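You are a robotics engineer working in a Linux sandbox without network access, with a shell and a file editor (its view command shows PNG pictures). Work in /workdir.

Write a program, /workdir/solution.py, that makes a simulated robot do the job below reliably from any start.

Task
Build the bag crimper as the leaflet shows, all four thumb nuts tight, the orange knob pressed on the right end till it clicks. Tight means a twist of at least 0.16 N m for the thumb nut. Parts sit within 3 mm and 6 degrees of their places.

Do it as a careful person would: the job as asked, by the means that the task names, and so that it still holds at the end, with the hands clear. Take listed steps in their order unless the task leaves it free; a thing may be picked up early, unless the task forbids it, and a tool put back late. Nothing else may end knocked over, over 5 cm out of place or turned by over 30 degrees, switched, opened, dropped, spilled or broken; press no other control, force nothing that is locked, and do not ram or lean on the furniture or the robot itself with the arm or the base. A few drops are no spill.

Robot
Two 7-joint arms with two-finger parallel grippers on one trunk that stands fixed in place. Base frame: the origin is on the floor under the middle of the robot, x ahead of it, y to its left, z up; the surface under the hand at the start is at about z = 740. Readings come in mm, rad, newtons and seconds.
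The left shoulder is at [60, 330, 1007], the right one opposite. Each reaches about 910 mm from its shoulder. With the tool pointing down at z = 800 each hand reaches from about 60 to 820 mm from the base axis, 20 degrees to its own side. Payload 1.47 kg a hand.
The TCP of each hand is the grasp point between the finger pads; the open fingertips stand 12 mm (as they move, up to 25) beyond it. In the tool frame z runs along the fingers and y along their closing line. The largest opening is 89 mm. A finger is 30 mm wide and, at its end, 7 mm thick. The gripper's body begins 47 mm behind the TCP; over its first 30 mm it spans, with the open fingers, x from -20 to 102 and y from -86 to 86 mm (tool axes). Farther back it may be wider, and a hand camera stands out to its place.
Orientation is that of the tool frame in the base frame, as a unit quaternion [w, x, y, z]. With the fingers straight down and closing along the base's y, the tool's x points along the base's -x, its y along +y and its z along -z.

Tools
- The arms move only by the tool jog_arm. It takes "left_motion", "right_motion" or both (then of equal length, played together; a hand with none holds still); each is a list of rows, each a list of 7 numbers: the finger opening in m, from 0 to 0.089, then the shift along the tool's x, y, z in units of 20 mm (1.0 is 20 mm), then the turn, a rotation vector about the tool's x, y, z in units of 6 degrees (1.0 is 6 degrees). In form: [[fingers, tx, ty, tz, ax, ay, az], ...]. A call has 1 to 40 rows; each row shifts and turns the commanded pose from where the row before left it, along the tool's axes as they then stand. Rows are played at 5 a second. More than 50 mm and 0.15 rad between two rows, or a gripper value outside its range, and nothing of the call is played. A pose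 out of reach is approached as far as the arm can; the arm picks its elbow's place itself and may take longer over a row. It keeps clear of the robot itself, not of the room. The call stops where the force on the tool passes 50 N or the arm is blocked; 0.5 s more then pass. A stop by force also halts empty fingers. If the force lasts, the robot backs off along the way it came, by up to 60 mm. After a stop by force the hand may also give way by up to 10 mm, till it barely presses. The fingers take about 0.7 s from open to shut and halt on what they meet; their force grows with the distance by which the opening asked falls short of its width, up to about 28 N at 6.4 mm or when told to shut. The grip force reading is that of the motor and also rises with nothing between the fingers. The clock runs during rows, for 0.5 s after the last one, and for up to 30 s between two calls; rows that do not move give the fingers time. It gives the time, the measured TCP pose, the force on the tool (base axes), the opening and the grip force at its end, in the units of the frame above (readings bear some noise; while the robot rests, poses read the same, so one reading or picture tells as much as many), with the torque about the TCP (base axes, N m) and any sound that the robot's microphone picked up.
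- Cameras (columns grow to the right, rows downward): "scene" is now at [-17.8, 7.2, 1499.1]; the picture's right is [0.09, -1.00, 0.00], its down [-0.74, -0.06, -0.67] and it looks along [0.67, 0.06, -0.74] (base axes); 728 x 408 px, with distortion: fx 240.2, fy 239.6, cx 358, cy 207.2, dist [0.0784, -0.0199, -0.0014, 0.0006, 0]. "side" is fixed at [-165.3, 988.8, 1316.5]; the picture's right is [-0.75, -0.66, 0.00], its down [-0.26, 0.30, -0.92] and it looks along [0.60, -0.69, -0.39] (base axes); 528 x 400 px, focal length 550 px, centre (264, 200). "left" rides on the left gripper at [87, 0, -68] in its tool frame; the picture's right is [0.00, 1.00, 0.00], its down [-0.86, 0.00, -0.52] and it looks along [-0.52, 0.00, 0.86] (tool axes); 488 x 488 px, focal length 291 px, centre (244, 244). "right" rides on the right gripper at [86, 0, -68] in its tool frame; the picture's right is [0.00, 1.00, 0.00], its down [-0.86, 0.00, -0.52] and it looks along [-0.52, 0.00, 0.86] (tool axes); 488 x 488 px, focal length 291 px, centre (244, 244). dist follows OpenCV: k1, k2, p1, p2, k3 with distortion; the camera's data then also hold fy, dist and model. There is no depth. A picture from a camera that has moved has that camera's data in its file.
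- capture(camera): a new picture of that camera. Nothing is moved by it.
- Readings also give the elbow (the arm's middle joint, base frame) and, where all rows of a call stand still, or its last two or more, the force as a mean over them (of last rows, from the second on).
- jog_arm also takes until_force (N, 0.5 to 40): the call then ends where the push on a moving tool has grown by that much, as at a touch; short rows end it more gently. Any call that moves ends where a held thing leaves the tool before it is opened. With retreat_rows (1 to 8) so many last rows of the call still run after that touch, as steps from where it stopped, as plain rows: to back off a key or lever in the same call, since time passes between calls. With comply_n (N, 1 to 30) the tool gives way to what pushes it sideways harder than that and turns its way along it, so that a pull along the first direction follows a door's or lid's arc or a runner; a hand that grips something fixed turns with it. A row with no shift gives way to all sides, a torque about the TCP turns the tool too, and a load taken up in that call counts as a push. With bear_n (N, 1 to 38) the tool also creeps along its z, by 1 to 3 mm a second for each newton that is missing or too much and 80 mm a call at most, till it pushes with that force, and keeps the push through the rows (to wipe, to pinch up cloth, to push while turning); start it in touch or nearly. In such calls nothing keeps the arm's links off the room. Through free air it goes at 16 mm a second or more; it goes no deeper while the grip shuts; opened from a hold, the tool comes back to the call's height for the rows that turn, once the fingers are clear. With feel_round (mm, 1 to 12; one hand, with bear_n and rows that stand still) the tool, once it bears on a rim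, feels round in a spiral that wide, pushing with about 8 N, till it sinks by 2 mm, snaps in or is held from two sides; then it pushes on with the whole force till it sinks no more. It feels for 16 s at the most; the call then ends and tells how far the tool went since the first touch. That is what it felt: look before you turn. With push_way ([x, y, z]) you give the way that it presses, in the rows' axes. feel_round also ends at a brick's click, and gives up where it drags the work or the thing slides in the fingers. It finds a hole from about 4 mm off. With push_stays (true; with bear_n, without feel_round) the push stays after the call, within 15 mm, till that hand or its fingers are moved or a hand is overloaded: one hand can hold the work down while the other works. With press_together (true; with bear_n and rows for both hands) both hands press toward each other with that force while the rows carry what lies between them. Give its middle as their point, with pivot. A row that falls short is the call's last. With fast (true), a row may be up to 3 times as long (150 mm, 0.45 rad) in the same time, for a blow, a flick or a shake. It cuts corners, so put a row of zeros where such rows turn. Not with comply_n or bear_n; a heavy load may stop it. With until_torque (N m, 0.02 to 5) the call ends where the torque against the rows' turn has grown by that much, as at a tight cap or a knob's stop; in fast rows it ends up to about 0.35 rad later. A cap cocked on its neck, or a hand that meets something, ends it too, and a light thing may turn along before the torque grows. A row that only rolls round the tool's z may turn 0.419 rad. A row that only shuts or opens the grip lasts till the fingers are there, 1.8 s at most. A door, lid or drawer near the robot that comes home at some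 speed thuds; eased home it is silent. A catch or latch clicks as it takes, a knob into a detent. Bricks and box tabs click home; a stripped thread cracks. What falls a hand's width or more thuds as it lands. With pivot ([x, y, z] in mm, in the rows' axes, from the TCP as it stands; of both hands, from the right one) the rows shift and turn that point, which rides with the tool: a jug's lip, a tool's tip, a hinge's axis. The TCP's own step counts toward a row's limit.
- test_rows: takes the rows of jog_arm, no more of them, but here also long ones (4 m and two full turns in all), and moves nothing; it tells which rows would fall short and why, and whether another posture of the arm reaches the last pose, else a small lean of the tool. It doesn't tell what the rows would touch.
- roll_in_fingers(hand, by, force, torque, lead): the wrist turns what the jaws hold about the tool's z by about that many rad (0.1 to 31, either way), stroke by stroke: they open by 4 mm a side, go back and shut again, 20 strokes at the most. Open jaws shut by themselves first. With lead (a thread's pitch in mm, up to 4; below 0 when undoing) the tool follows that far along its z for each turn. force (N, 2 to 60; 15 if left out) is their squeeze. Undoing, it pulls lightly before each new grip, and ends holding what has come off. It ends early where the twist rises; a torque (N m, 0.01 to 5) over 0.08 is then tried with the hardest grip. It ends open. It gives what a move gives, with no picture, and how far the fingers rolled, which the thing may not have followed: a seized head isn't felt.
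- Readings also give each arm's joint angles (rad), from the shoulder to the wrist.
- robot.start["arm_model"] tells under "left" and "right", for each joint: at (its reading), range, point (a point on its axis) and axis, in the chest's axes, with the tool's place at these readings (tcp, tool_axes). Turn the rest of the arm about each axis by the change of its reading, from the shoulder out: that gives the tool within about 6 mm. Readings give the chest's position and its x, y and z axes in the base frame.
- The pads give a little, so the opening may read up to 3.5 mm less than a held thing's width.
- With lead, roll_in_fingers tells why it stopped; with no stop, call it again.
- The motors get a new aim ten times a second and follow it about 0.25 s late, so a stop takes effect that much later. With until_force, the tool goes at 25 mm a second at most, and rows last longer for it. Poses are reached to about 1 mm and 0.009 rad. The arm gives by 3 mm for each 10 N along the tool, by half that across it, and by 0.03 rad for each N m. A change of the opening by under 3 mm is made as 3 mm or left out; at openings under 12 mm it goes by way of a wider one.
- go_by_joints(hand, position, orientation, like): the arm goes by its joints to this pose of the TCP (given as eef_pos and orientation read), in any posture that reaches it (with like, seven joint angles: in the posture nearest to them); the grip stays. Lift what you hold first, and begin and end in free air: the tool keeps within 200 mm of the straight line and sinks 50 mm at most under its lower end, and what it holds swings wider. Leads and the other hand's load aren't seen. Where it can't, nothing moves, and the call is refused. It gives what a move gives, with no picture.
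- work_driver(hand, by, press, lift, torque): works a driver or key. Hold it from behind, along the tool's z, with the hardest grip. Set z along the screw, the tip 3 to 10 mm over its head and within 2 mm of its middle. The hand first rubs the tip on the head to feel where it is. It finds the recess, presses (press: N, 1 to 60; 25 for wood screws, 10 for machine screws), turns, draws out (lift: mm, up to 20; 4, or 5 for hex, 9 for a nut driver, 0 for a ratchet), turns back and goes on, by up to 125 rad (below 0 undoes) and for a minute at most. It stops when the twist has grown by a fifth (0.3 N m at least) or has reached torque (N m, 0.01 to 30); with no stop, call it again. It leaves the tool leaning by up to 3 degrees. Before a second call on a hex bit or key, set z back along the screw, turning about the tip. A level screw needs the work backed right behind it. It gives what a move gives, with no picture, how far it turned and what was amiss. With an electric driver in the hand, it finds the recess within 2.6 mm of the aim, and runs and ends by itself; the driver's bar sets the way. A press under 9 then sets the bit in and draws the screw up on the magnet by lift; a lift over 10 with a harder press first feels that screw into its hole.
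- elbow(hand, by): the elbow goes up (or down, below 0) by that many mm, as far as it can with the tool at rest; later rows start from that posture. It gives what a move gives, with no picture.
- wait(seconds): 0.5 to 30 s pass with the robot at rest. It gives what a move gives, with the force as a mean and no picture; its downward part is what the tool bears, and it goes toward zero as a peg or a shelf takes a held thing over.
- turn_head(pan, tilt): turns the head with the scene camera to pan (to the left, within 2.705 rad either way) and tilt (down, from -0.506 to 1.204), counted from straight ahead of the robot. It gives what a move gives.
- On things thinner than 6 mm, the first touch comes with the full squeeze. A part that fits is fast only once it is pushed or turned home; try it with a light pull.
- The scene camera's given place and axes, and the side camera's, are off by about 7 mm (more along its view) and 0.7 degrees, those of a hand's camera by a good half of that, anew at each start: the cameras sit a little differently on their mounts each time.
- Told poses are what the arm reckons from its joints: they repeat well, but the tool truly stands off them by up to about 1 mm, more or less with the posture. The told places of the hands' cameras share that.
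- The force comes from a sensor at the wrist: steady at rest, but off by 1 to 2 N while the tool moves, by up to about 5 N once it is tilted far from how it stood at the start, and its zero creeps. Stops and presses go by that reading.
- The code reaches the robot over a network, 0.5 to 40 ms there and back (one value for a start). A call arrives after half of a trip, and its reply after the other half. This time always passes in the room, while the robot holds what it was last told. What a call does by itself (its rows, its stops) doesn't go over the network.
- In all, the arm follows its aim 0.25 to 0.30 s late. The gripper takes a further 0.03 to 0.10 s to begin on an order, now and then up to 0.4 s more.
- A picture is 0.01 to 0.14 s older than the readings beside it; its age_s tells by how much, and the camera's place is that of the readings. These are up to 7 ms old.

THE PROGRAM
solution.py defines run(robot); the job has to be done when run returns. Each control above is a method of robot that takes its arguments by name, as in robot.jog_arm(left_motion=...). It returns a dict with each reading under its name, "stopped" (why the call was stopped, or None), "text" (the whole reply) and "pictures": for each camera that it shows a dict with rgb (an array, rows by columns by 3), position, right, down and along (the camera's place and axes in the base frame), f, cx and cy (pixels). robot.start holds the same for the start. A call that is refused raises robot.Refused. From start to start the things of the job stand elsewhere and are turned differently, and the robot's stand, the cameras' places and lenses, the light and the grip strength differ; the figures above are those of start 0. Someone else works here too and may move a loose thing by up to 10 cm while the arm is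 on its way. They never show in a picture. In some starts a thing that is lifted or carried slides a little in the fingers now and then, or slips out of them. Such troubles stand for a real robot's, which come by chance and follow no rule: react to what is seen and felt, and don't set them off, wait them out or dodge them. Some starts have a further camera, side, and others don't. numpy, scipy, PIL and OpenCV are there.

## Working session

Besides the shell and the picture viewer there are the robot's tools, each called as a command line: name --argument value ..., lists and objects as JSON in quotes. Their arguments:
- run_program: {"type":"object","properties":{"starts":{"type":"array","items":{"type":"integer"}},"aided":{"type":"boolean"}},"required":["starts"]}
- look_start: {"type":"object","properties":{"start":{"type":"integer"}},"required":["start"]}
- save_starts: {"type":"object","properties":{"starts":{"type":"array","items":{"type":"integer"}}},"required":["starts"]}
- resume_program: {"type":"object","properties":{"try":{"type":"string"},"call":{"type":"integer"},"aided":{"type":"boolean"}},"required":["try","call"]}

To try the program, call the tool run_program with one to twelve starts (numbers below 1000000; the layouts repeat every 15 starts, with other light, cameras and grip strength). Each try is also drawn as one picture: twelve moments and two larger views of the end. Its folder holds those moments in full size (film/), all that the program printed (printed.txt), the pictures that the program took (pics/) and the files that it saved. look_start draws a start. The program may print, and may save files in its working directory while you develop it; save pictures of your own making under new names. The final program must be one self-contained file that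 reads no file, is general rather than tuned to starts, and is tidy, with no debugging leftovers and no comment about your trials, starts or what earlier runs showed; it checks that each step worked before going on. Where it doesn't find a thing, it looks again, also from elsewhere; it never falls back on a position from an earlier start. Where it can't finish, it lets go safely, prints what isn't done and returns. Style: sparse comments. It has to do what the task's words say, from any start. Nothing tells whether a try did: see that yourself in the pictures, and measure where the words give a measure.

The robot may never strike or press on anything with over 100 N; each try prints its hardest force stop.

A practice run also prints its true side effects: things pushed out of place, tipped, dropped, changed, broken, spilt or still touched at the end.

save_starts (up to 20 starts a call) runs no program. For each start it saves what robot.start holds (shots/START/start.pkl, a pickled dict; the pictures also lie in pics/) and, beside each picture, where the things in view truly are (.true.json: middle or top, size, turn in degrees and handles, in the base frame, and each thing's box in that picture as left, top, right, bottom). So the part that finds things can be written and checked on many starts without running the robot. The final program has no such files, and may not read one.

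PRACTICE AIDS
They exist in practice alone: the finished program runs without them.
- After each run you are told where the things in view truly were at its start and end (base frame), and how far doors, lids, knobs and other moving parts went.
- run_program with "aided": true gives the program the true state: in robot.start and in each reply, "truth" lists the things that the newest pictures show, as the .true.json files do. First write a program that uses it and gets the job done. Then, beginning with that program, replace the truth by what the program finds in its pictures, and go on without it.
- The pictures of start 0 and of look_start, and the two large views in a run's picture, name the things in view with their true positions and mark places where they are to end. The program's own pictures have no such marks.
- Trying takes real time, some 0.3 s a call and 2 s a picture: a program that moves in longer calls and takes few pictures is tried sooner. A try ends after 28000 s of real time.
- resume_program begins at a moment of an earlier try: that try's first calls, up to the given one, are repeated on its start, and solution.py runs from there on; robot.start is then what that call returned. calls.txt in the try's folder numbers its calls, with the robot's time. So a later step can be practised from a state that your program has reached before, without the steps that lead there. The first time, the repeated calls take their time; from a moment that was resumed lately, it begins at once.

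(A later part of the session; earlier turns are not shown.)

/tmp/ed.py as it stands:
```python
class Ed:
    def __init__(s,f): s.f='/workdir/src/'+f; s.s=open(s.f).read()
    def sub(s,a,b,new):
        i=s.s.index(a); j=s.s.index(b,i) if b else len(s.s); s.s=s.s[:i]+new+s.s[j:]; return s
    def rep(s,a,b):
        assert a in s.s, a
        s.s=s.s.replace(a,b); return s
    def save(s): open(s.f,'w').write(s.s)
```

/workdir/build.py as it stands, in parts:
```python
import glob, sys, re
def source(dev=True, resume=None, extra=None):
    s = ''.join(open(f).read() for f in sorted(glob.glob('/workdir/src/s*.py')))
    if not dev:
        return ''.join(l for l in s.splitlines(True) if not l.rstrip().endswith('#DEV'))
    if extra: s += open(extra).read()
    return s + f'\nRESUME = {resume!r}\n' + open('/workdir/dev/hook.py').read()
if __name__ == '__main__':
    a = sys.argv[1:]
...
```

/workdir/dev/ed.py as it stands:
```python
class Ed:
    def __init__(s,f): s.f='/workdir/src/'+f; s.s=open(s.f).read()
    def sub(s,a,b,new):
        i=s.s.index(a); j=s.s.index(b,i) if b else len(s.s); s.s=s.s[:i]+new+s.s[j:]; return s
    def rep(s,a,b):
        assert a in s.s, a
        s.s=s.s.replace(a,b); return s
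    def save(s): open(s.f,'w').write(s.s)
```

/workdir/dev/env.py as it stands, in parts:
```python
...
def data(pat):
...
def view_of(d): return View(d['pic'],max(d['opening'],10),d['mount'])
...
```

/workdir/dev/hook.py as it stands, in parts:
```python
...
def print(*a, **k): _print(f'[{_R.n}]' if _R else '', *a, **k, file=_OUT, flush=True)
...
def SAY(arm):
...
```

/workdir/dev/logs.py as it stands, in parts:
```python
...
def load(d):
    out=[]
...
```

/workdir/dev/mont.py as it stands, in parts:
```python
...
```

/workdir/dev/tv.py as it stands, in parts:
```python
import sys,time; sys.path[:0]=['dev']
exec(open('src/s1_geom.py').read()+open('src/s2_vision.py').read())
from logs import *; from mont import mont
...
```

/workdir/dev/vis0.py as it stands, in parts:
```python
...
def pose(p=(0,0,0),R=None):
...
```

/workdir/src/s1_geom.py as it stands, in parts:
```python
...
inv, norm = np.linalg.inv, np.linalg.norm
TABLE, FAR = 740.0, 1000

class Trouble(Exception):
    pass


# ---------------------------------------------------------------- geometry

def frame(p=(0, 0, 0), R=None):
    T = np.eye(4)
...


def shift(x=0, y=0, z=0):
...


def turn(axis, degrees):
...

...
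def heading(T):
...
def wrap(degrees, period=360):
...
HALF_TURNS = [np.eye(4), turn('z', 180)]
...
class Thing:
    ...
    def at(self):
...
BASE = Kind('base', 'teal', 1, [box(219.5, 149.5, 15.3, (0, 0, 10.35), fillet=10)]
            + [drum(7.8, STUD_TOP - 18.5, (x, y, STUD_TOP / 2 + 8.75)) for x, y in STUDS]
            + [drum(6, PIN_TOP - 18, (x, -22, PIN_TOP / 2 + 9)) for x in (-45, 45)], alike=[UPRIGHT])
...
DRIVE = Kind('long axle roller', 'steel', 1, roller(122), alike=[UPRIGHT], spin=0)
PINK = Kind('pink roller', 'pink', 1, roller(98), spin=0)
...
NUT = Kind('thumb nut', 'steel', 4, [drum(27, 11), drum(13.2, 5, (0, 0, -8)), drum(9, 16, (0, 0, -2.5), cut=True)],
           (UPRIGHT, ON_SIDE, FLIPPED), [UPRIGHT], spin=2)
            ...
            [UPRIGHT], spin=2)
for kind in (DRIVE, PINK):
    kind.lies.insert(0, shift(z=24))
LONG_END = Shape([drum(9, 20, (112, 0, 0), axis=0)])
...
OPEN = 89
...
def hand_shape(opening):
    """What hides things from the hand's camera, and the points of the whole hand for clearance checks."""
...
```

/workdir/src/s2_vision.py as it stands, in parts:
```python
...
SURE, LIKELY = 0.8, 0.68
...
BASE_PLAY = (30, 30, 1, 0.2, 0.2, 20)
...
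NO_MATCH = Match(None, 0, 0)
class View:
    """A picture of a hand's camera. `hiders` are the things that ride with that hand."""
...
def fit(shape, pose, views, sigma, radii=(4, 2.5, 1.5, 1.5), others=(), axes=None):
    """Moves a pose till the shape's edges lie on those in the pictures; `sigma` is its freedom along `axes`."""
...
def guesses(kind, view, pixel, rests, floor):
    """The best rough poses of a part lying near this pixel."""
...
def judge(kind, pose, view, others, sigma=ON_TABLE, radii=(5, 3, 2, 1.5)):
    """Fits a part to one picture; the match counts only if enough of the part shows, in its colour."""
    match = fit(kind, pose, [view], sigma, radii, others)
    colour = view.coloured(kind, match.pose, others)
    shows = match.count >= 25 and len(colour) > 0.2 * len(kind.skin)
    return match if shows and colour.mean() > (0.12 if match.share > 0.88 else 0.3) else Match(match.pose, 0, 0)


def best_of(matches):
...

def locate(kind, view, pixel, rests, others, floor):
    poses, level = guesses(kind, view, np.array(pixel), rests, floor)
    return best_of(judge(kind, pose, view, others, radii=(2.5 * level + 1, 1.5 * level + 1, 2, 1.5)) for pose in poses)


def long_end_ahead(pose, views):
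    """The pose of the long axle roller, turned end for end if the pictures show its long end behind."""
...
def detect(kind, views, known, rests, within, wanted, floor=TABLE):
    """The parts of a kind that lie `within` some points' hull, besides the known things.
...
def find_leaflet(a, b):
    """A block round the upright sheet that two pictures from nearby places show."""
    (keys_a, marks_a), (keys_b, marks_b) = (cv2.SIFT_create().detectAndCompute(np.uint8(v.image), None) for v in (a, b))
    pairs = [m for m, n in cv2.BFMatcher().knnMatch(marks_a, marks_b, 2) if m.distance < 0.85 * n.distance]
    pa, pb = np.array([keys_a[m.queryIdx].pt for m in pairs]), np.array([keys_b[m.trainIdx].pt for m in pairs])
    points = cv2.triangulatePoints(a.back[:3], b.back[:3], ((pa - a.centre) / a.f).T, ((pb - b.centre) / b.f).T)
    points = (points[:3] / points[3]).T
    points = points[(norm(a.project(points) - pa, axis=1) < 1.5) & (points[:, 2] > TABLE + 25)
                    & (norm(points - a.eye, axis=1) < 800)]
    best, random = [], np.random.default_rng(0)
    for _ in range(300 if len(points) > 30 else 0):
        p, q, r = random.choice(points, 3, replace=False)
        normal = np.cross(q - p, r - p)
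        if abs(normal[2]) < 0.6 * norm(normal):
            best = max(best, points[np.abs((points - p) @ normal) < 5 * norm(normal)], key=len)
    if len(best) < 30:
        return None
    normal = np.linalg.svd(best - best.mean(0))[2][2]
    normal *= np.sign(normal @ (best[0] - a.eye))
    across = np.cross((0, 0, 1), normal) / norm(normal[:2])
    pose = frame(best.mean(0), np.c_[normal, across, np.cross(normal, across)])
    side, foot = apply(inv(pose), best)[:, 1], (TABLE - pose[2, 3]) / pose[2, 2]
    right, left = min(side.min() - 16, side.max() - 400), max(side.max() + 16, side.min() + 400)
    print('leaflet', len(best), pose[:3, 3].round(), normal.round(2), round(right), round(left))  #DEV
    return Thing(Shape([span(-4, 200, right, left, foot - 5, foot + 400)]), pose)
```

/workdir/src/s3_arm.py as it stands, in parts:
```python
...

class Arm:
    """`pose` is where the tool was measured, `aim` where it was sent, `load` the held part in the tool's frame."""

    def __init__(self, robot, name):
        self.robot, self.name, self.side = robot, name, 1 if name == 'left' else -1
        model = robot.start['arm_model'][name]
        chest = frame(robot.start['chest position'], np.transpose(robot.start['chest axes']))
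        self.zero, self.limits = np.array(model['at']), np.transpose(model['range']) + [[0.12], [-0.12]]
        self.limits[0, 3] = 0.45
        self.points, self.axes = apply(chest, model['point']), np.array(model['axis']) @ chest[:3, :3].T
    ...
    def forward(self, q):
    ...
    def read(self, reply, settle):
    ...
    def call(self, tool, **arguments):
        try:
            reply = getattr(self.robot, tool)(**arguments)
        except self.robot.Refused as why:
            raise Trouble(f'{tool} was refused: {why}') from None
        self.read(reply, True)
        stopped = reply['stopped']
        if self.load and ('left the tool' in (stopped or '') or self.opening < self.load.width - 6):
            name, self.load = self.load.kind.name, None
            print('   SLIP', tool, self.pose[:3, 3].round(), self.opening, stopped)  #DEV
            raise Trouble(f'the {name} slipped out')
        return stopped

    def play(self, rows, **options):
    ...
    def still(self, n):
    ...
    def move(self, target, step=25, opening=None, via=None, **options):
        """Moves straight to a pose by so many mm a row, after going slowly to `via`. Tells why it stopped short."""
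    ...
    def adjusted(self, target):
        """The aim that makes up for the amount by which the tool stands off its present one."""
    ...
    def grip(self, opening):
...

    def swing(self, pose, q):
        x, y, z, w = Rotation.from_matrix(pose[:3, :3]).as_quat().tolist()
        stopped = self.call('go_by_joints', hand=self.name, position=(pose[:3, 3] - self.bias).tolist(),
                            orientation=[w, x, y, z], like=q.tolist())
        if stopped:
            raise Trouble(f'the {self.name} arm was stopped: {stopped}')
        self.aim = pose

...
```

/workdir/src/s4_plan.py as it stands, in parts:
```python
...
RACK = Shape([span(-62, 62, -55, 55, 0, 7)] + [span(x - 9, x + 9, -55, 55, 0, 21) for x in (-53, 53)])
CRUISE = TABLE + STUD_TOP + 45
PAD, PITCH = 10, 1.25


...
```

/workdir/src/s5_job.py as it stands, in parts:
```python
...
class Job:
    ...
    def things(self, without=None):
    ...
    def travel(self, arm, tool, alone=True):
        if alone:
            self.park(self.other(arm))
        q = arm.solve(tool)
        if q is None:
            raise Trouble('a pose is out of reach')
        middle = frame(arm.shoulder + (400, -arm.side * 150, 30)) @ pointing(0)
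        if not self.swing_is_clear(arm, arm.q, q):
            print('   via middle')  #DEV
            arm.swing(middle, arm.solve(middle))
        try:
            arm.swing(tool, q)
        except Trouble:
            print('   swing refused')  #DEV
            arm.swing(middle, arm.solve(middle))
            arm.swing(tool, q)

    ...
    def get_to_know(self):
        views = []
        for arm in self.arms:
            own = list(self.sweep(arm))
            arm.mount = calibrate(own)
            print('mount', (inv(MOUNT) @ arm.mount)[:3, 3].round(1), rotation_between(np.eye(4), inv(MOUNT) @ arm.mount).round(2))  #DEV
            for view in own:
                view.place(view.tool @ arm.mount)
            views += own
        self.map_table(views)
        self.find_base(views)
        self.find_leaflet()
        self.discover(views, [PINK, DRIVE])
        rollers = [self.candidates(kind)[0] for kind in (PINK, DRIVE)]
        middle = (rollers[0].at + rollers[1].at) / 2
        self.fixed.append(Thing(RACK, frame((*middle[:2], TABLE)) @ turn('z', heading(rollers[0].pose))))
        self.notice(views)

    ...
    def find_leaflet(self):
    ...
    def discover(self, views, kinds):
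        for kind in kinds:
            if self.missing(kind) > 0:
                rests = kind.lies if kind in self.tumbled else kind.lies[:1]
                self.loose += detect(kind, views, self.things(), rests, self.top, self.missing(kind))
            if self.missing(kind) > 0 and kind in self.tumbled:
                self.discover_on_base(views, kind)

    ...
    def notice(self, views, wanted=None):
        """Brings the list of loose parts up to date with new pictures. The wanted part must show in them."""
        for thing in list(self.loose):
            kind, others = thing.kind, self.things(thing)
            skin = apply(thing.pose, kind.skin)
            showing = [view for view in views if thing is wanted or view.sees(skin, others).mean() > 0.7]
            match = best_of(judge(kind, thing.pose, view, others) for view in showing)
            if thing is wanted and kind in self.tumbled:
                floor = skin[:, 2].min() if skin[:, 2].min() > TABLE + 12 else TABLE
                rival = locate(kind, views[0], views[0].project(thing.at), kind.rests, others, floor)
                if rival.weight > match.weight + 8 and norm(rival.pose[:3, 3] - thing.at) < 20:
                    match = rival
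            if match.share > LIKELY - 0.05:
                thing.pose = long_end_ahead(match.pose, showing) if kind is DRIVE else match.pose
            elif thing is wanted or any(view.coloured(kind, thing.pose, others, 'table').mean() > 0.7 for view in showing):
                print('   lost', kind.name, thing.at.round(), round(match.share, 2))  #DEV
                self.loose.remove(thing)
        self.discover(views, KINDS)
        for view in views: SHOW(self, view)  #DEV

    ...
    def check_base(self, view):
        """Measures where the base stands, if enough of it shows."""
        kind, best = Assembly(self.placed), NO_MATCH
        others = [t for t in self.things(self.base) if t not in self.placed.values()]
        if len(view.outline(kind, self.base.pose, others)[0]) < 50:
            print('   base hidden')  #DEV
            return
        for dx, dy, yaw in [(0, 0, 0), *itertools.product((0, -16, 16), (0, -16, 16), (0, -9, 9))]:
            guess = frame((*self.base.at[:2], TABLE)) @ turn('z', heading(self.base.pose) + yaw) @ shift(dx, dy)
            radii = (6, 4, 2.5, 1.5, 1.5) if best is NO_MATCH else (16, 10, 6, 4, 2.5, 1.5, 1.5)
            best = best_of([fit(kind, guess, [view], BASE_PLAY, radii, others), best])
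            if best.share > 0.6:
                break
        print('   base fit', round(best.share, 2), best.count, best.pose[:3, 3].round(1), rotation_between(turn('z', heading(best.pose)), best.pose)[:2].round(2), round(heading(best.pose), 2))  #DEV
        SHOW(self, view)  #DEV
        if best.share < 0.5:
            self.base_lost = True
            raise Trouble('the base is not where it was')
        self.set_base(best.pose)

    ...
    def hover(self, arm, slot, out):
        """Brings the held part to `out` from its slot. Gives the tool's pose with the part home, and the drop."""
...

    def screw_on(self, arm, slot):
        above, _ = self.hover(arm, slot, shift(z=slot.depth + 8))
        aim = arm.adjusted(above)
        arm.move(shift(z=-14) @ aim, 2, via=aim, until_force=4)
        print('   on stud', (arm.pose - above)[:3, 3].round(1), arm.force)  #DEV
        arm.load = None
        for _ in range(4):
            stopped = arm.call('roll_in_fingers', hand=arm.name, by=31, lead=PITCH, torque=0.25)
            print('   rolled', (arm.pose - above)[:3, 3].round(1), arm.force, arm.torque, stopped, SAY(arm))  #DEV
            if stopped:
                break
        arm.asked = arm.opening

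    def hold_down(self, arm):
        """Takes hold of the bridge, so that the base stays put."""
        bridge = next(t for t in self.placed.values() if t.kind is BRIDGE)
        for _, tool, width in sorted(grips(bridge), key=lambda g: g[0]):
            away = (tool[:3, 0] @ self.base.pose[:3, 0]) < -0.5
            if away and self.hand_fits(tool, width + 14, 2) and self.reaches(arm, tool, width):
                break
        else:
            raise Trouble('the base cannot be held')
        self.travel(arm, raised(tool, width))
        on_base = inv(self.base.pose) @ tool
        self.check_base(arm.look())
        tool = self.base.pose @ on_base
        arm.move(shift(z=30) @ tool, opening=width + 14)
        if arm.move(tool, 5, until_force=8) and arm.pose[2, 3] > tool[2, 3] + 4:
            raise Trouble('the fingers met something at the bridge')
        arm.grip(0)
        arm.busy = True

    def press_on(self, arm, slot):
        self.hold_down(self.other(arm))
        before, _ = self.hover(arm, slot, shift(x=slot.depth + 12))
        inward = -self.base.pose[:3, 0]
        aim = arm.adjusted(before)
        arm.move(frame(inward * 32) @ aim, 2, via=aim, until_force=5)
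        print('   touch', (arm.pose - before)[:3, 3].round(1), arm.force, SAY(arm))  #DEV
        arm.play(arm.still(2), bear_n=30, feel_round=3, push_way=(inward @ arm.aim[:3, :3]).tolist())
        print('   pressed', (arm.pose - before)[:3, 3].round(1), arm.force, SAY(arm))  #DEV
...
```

View /workdir/pics/v.png

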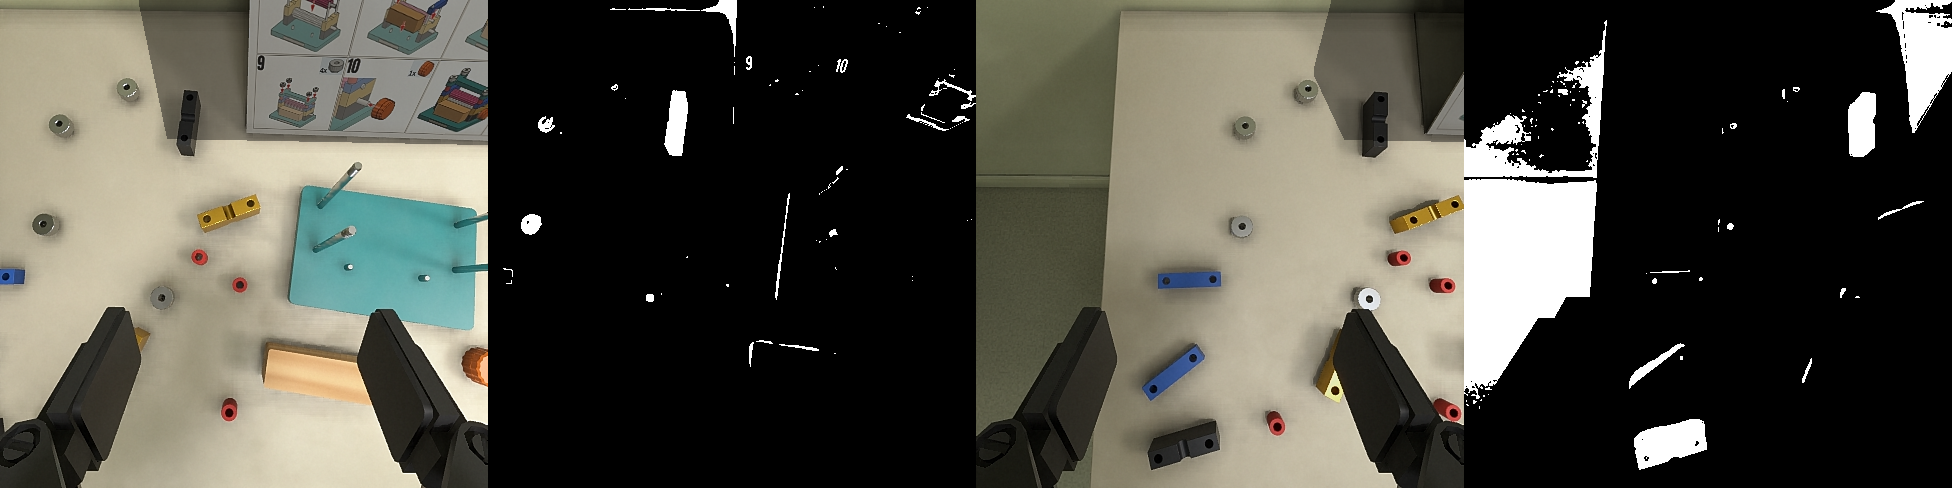

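```bash
cd /workdir && cat > /tmp/e.py <<'EOF'
from ed import Ed
e=Ed('s1_geom.py')
e.rep('''class Trouble(Exception):
    pass
''','''class Trouble(Exception):
    """A step went wrong and may be tried again."""


class Refusal(Trouble):
    """The robot would not carry out a call."""
''')
e.rep("for kind in (DRIVE, PINK):\n","ROLLERS = [PINK, DRIVE]\nfor kind in ROLLERS:\n")
e.save()

e=Ed('s2_vision.py')
e.rep('''def locate(kind, view, pixel, rests, others, floor):
    poses, level = guesses(kind, view, np.array(pixel), rests, floor)
    return best_of(judge(kind, pose, view, others, radii=(2.5 * level + 1, 1.5 * level + 1, 2, 1.5)) for pose in poses)
''','''def refit(kind, pose, view, others):
    """The best match near a pose. Flutes, highlights and shadows can trap a single fit."""
    best, spot = judge(kind, pose, view, others), frame(pose[:3, 3]) @ turn('z', heading(pose))
    for across, (along, yaw) in itertools.product((0, -4, 4, -8, 8, -12, 12), ((0, -2), (0, 2), (-5, 0), (5, 0))):
        if best.share > 0.88:
            break
        best = best_of([best, judge(kind, spot @ shift(along, across) @ turn('z', yaw) @ inv(spot) @ pose, view, others)])
    return best


def locate(kind, view, pixel, rests, others, floor):
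    poses, level = guesses(kind, view, np.array(pixel), rests, floor)
    best = best_of(judge(kind, pose, view, others, radii=(2.5 * level + 1, 1.5 * level + 1, 2, 1.5)) for pose in poses)
    return refit(kind, best.pose, view, others) if kind in ROLLERS and best.share > 0.5 else best
''')
e.rep('''    right, left = min(side.min()''','''    side = max((side[(side >= start) & (side < start + 406)] for start in side), key=len)
    right, left = min(side.min()''')
e.save()

e=Ed('s3_arm.py')
e.rep("raise Trouble(f'{tool} was refused: {why}') from None","raise Refusal(f'{tool} was refused: {why}') from None")
e.rep('''    def swing(self, pose, q):''','''    def roll_left(self):
        """How far the wrist can still roll clockwise, as seen along the fingers."""
        return ROLL - self.q[6] * np.sign(self.forward(self.q)[2][6] @ self.pose[:3, 2])

    def rolls(self, angle, step, lead=0):
        n = int(abs(angle) / step) + 1
        return [[self.asked / 1000, 0, 0, lead * angle / (2 * np.pi) / n / 20, 0, 0, np.degrees(angle) / n / 6]] * n

    def swing(self, pose, q):''')
e.rep('''class Arm:
''','''ROLL = 2.75


class Arm:
''')
e.save()

e=Ed('s4_plan.py')
e.rep("PAD, PITCH = 10, 1.25\n","PAD = 10\nPITCH, TIGHT = 1.25, 0.22\n")
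e.save()

e=Ed('s5_job.py')
e.rep("        except Trouble:\n            print('   swing refused')","        except Refusal:\n            print('   swing refused')")
e.rep("self.discover(views, [PINK, DRIVE])","self.discover(views, ROLLERS)").rep("for kind in (PINK, DRIVE)]","for kind in ROLLERS]")
e.rep("self.loose += detect(kind, views, self.things(), rests,","known = [t for t in self.things() if t.kind is not RACK or kind not in ROLLERS]\n                self.loose += detect(kind, views, known, rests,")
e.rep("""            match = best_of(judge(kind, thing.pose, view, others) for view in showing)
""","""            match = best_of((refit if thing is wanted else judge)(kind, thing.pose, view, others) for view in showing)
""")
e.rep("""        others = [t for t in self.things(self.base) if t not in self.placed.values()]
        if len(view""","""        others = [t for t in self.things(self.base) if t not in self.placed.values()]
        others += [Thing(hand_shape(arm.opening)[0], arm.pose) for arm in self.arms if arm.busy]
        if len(view""")
e.rep("""            radii = (6, 4, 2.5, 1.5, 1.5) if best is NO_MATCH else (16, 10, 6, 4, 2.5, 1.5, 1.5)
            best = best_of([fit(kind, guess, [view], BASE_PLAY, radii, others), best])
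            if best.share > 0.6:
                break
""","""            first = best is NO_MATCH
            radii = (6, 4, 2.5, 1.5, 1.5) if first else (16, 10, 6, 4, 2.5, 1.5, 1.5)
            best = best_of([fit(kind, guess, [view], BASE_PLAY, radii, others), best])
            if best.share > (0.62 if first else SURE):
                break
""")
e.sub("    def screw_on(self","    def hold_down",'''    def screw_on(self, arm, slot):
        above, _ = self.hover(arm, slot, shift(z=slot.depth + 8))
        aim = arm.adjusted(above)
        arm.move(aim, 4)
        pivot = [*arm.load.at[:2], 0]
        arm.play(arm.rolls(arm.roll_left() - 2 * ROLL, 0.41), pivot=pivot)
        goal = shift(z=above[2, 3] - 14 - arm.pose[2, 3]) @ arm.aim
        arm.move(goal, 2, until_force=4)
        print('   on stud', (arm.pose - above)[:3, 3].round(1), arm.force, pivot)  #DEV
        if not 6 < above[2, 3] - arm.pose[2, 3] < 13.5:
            raise Trouble(f'the {slot} did not come to rest on its stud')
        arm.load = None
        self.run_down(arm, pivot)

    def run_down(self, arm, pivot):
        """Turns the nut in the fingers stroke by stroke till it is tight."""
        turned, idle = 0, arm.torque[2]
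        while turned < 52:
            if arm.roll_left() < 1.5:
                idle = self.wind_back(arm, pivot)
            before = arm.roll_left()
            stopped = arm.play(arm.rolls(before, 0.41 if turned < 25 else 0.2, PITCH), pivot=pivot, until_torque=0.1)
            turned += max(before - arm.roll_left(), 0.5)
            print('   turned', round(turned, 1), arm.pose[:3, 3].round(1), arm.opening, arm.force, arm.torque, bool(stopped))  #DEV
            if stopped and self.tighten(arm, pivot, idle):
                return
        raise Trouble('the nut does not get tight')

    def wind_back(self, arm, pivot):
        """Takes a new grip on the nut at the start of a stroke. Gives the twist that reads with no load."""
        arm.asked = 2 * NUT.half[0] + 8
        arm.play(arm.still(1) + arm.rolls(arm.roll_left() - 2 * ROLL, 0.41), pivot=pivot)
        idle = arm.torque[2]
        arm.grip(0)
        if abs(arm.opening - 2 * NUT.half[0]) > 3:
            raise Trouble('the nut is not between the pads')
        return idle

    def tighten(self, arm, pivot, idle):
        if arm.roll_left() < 1.2:
            idle = self.wind_back(arm, pivot)
        twists = [0]
        while len(twists) < 11 and (len(twists) < 4 or max(twists) > 0.08):
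            arm.play(arm.rolls(0.12, 0.05), pivot=pivot)
            twists.append(arm.torque[2] - idle)
            print('   twist', round(twists[-1], 2), round(idle, 2), 'heard' in arm.text and SAY(arm))  #DEV
            if min(twists[-2:]) > TIGHT:
                return True
        return False

''')
e.save()
EOF
PYTHONPATH=dev python /tmp/e.py && cat > dev/t20.py <<'EOF'
exec(open('/workdir/dev/env.py').read())
_p=print
for s in (0,1,2,3,5,7,11,12,14):
    D=data(f'014_start{s}'); mounts={d['arm']:d['mount'] for d in D[8:]}
    views=[View(d['pic'],OPEN,mounts[d['arm']]) for d in D[:8]]
    leaf=find_leaflet(view_of(D[8]),view_of(D[9]))
    top=np.array([[x,y,TABLE] for x in range(200,1000,40) for y in range(-700,500,40)],float)
    t=time.time(); known=[leaf,Thing(BASE,D[9]['base'])]
    for k in ROLLERS: known+=detect(k,views,known,k.lies[:1],top,1)
    tr=pickle.load(open(f'/workdir/runs/014_start{s}/log.pkl','rb'))[2]['truth']
    _p('    truth',[(x['centre'][:2],x['yaw']+90) for x in tr if 'roller' in x['name']],round(time.time()-t,1))
EOF
python dev/t20.py | cut -c1-110
```

```text
 leaflet 210 [ 916. -126.  852.] [ 0.87 -0.01 -0.49] -210 214
    found pink roller [ 698. -342.  764.] -1 [-0.  0.  1.] 0.82
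    found long axle roller [ 699. -278.  764.] -180 [-0.  0.  1.] 0.82
     truth [([686.0, -281.0], 1.0), ([699.0, -343.0], 1.0)] 5.0
 leaflet 258 [ 863. -144.  867.] [ 0.86 -0.01 -0.5 ] -203 225
    found pink roller [ 609. -371.  764.] 1 [0. 0. 1.] 0.9
    found long axle roller [ 608. -308.  764.] -180 [-0.  0.  1.] 0.85
     truth [([596.0, -307.0], 1.0), ([609.0, -369.0], 1.0)] 5.0
 leaflet 88 [ 911. -185.  856.] [ 0.86 -0.03 -0.5 ] -210 215
    found pink roller [ 720. -362.  764.] 11 [-0.  0.  1.] 0.93
    found long axle roller [ 708. -301.  764.] -169 [-0.  0.  1.] 0.94
     truth [([696.0, -303.0], 11.0), ([719.0, -362.0], 11.0)] 4.8
 leaflet 262 [ 861. -218.  862.] [ 0.87 -0.04 -0.5 ] -205 227
    found pink roller [ 627. -423.  764.] 0 [-0.  0.  1.] 0.86
    found long axle roller [ 627. -360.  764.] 180 [ 0. -0.  1.] 0.83
     truth [([615.0, -360.0], 0.0), ([627.0, -422.0], 0.0)] 6.2
 leaflet 124 [901. -16. 853.] [ 0.87  0.05 -0.49] -188 237
    found pink roller [ 687. -291.  764.] 1 [-0. -0.  1.] 0.93
    found long axle roller [ 684. -229.  764.] -178 [-0.  0.  1.] 0.81
     truth [([670.0, -230.0], 2.0), ([684.0, -292.0], 2.0)] 7.6
 leaflet 185 [ 845. -172.  864.] [ 0.86  0.06 -0.51] -211 219
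    found pink roller [ 646. -342.  764.] 21 [-0.  0.  1.] 0.89
    found long axle roller [ 611. -138.  764.] -90 [-0.  0.  1.] 0.93
    found long axle roller [ 640. -278.  764.] -159 [-0.  0.  1.] 0.84
     truth [([614.0, -288.0], 21.0), ([648.0, -341.0], 21.0)] 6.6
 leaflet 282 [ 867. -136.  860.] [ 0.87 -0.01 -0.5 ] -225 204
    found pink roller [ 598. -382.  764.] 167 [-0. -0.  1.] 0.9
    found long axle roller [ 612. -321.  764.] 167 [-0. -0.  1.] 0.81
     truth [([601.0, -319.0], -14.0), ([599.0, -383.0], -14.0)] 4.6
 leaflet 180 [ 896. -150.  858.] [ 0.85  0.07 -0.52] -207 216
    found pink roller [ 646. -419.  764.] 171 [0. 0. 1.] 0.9
    maybe long axle roller [ 633. -353.  764.] -9 [-0.  0.  1.] 0.73
     truth [([645.0, -355.0], -9.0), ([648.0, -418.0], -9.0)] 7.1
 leaflet 138 [ 855. -238.  862.] [ 0.86 -0.   -0.51] -199 219
    found pink roller [ 614. -472.  764.] 19 [ 0. -0.  1.] 0.88
    found long axle roller [ 571. -421.  764.] -161 [-0.  0.  1.] 0.89
     truth [([562.0, -424.0], 19.0), ([594.0, -479.0], 19.0)] 4.0
```

```bash
cd /workdir && cat > /tmp/e.py <<'EOF'
from ed import Ed
e=Ed('s2_vision.py')
e.sub("def refit(","def locate(",'''def refit(kind, pose, view, others):
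    """The best match near a pose. Flutes, highlights and shadows can trap a single fit."""
    best = judge(kind, pose, view, others)
    across = [shift(y=y) @ turn('z', yaw) for y in range(-12, 13, 3) for yaw in (-2, 2)]
    along = [shift(x) @ T for x in range(-24, 25, 6) for T in HALF_TURNS]
    for moves in (across, along) if kind in ROLLERS or best.share < SURE else ():
        spot = frame(best.pose[:3, 3]) @ turn('z', heading(best.pose))
        best = best_of([best, *(judge(kind, spot @ T @ inv(spot) @ best.pose, view, others) for T in moves)])
    return best


''')
e.rep("""    return refit(kind, best.pose, view, others) if kind in ROLLERS and best.share > 0.5 else best""","""    return refit(kind, best.pose, view, others) if kind in ROLLERS and best.share > 0.55 else best""")
e.rep("shows = match.count >= 25 and","shows = match.count >= max(25, kind.reach) and")
e.save()
EOF
PYTHONPATH=dev python /tmp/e.py; python dev/t20.py | grep -v leaflet | cut -c1-100 | paste - - - | tr -s ' ' | sed 's/\[[-0. ]*1.\]//g'| cut -c1-200; cat > dev/t21.py <<'EOF'
exec(open('/workdir/dev/env.py').read())
_p=print; print=lambda *a,**k:None
rng=np.random.default_rng(0)
for s in (0,1,2,3,5,7,11,12,14):
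    tr=pickle.load(open(f'/workdir/runs/014_start{s}/log.pkl','rb'))[2]['truth']
    for d in data(f'014_start{s}')[10:]:
        for k in ROLLERS:
            x=next(x for x in tr if x['name']==k.name); P=frame(x['centre'])@turn('z',x['yaw']+270)@shift(-12*(k is DRIVE))
            v=view_of(d)
            if d['load'] or k.name not in [n for n,_ in d['loose']] or norm((v.tool-P)[:2,3])>25: continue
            out=[]
            for i in range(6):
                G=P@shift(rng.uniform(-20,20),rng.uniform(-10,10))@turn('z',rng.uniform(-3,3)+180*(i%2))
                m=refit(k,G,v,[]); q=long_end_ahead(m.pose,[v]) if k is DRIVE else m.pose
                E=inv(P)@q; out.append((round(m.share,2),round(E[0,3]),round(E[1,3]),round(wrap(heading(E),360 if k is DRIVE else 180))))
            _p(s,k.name[:4],*[f'{a:.2f}:{b},{c},{e}' for a,b,c,e in out])
EOF
python dev/t21.py
```

```text
 found pink roller [ 700. -339. 764.] 1  0.98	 found long axle roller [ 699. -277. 764.] -180  0.82	 truth [([686.0, -281.0], 1.0), ([699.0, -343.0], 1.0)] 5.7
 found pink roller [ 609. -371. 764.] -179  0.92	 found long axle roller [ 608. -309. 764.] -179  0.83	 truth [([596.0, -307.0], 1.0), ([609.0, -369.0], 1.0)] 4.9
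 found pink roller [ 720. -362. 764.] 11  0.93	 found long axle roller [ 708. -301. 764.] -169  0.94	 truth [([696.0, -303.0], 11.0), ([719.0, -362.0], 11.0)] 6.1
 found pink roller [ 627. -423. 764.] 0  0.88	 found long axle roller [ 627. -360. 764.] 180  0.83	 truth [([615.0, -360.0], 0.0), ([627.0, -422.0], 0.0)] 6.0
 found pink roller [ 687. -291. 764.] -178  0.96	 found long axle roller [ 684. -229. 764.] -178  0.81	 truth [([670.0, -230.0], 2.0), ([684.0, -292.0], 2.0)] 6.4
 found pink roller [ 646. -342. 764.] 21  0.88	 found long axle roller [ 637. -279. 764.] -159  0.84	 truth [([614.0, -288.0], 21.0), ([648.0, -341.0], 21.0)] 6.0
 found pink roller [ 598. -382. 764.] -13  0.9	 found long axle roller [ 612. -321. 764.] -14  0.86	 truth [([601.0, -319.0], -14.0), ([599.0, -383.0], -14.0)] 4.7
 found pink roller [ 646. -419. 764.] -9  0.91	 found long axle roller [ 655. -357. 764.] 173  0.81	 truth [([645.0, -355.0], -9.0), ([648.0, -418.0], -9.0)] 5.6
 found pink roller [ 619. -470. 764.] -161  0.89	 found long axle roller [ 570. -421. 764.] 19  0.9	 truth [([562.0, -424.0], 19.0), ([594.0, -479.0], 19.0)] 4.2
 1 long 0.87:0,1,0 0.87:0,1,0 0.87:0,1,0 0.86:0,1,0 0.86:0,1,0 0.87:0,1,0
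 1 pink 0.86:1,1,0 0.85:1,1,0 0.86:1,1,0 0.86:1,1,0 0.86:1,1,0 0.86:1,1,0
 2 long 0.80:0,0,0 0.68:1,-6,1 0.69:1,-5,2 0.68:1,-6,1 0.80:0,0,0 0.60:0,1,-1
 2 pink 0.93:0,0,0 0.93:0,0,0 0.93:-1,0,0 0.93:0,0,0 0.93:0,0,0 0.94:-1,0,0
 3 long 0.87:-1,0,0 0.87:-1,0,0 0.87:-1,0,0 0.87:-1,0,0 0.87:-1,0,0 0.87:-1,0,0
 3 pink 0.89:-1,0,0 0.89:-1,0,0 0.89:-1,0,0 0.89:-1,0,0 0.89:-1,0,0 0.89:-1,0,0
 5 long 0.87:-2,0,0 0.87:-2,0,0 0.87:-2,0,0 0.87:-2,0,0 0.87:-2,0,0 0.87:-2,0,0
 5 pink 0.91:-2,-1,0 0.92:-2,-1,0 0.91:-2,-1,0 0.92:-2,-1,0 0.92:-2,-1,0 0.92:-2,-1,0
 7 long 0.86:0,-1,0 0.84:1,-1,0 0.60:-23,-16,0 0.65:26,-7,1 0.86:1,-1,0 0.65:1,-7,0
 7 pink 0.85:1,-1,0 0.84:1,-1,0 0.85:1,-1,0 0.85:1,-1,0 0.84:1,-1,0 0.85:1,-1,0
 11 long 0.78:-1,-1,1 0.78:-1,-1,1 0.77:-1,-1,1 0.78:-1,-1,1 0.77:-1,-1,1 0.78:-1,-1,1
 11 pink 0.86:0,-1,1 0.86:0,-1,1 0.86:0,-1,1 0.86:0,-1,1 0.86:0,-1,1 0.86:0,-1,1
 12 long 0.83:0,-1,1 0.84:0,-1,1 0.80:0,-1,1 0.80:0,-1,1 0.82:0,-1,1 0.84:0,-1,1
 14 long 0.83:-2,0,0 0.83:-2,0,0 0.81:1,0,0 0.82:2,0,0 0.65:2,5,-2 0.68:1,-6,-180
 14 pink 0.89:2,0,0 0.90:2,0,0 0.88:2,0,0 0.91:2,0,0 0.91:2,0,0 0.89:2,0,0
```

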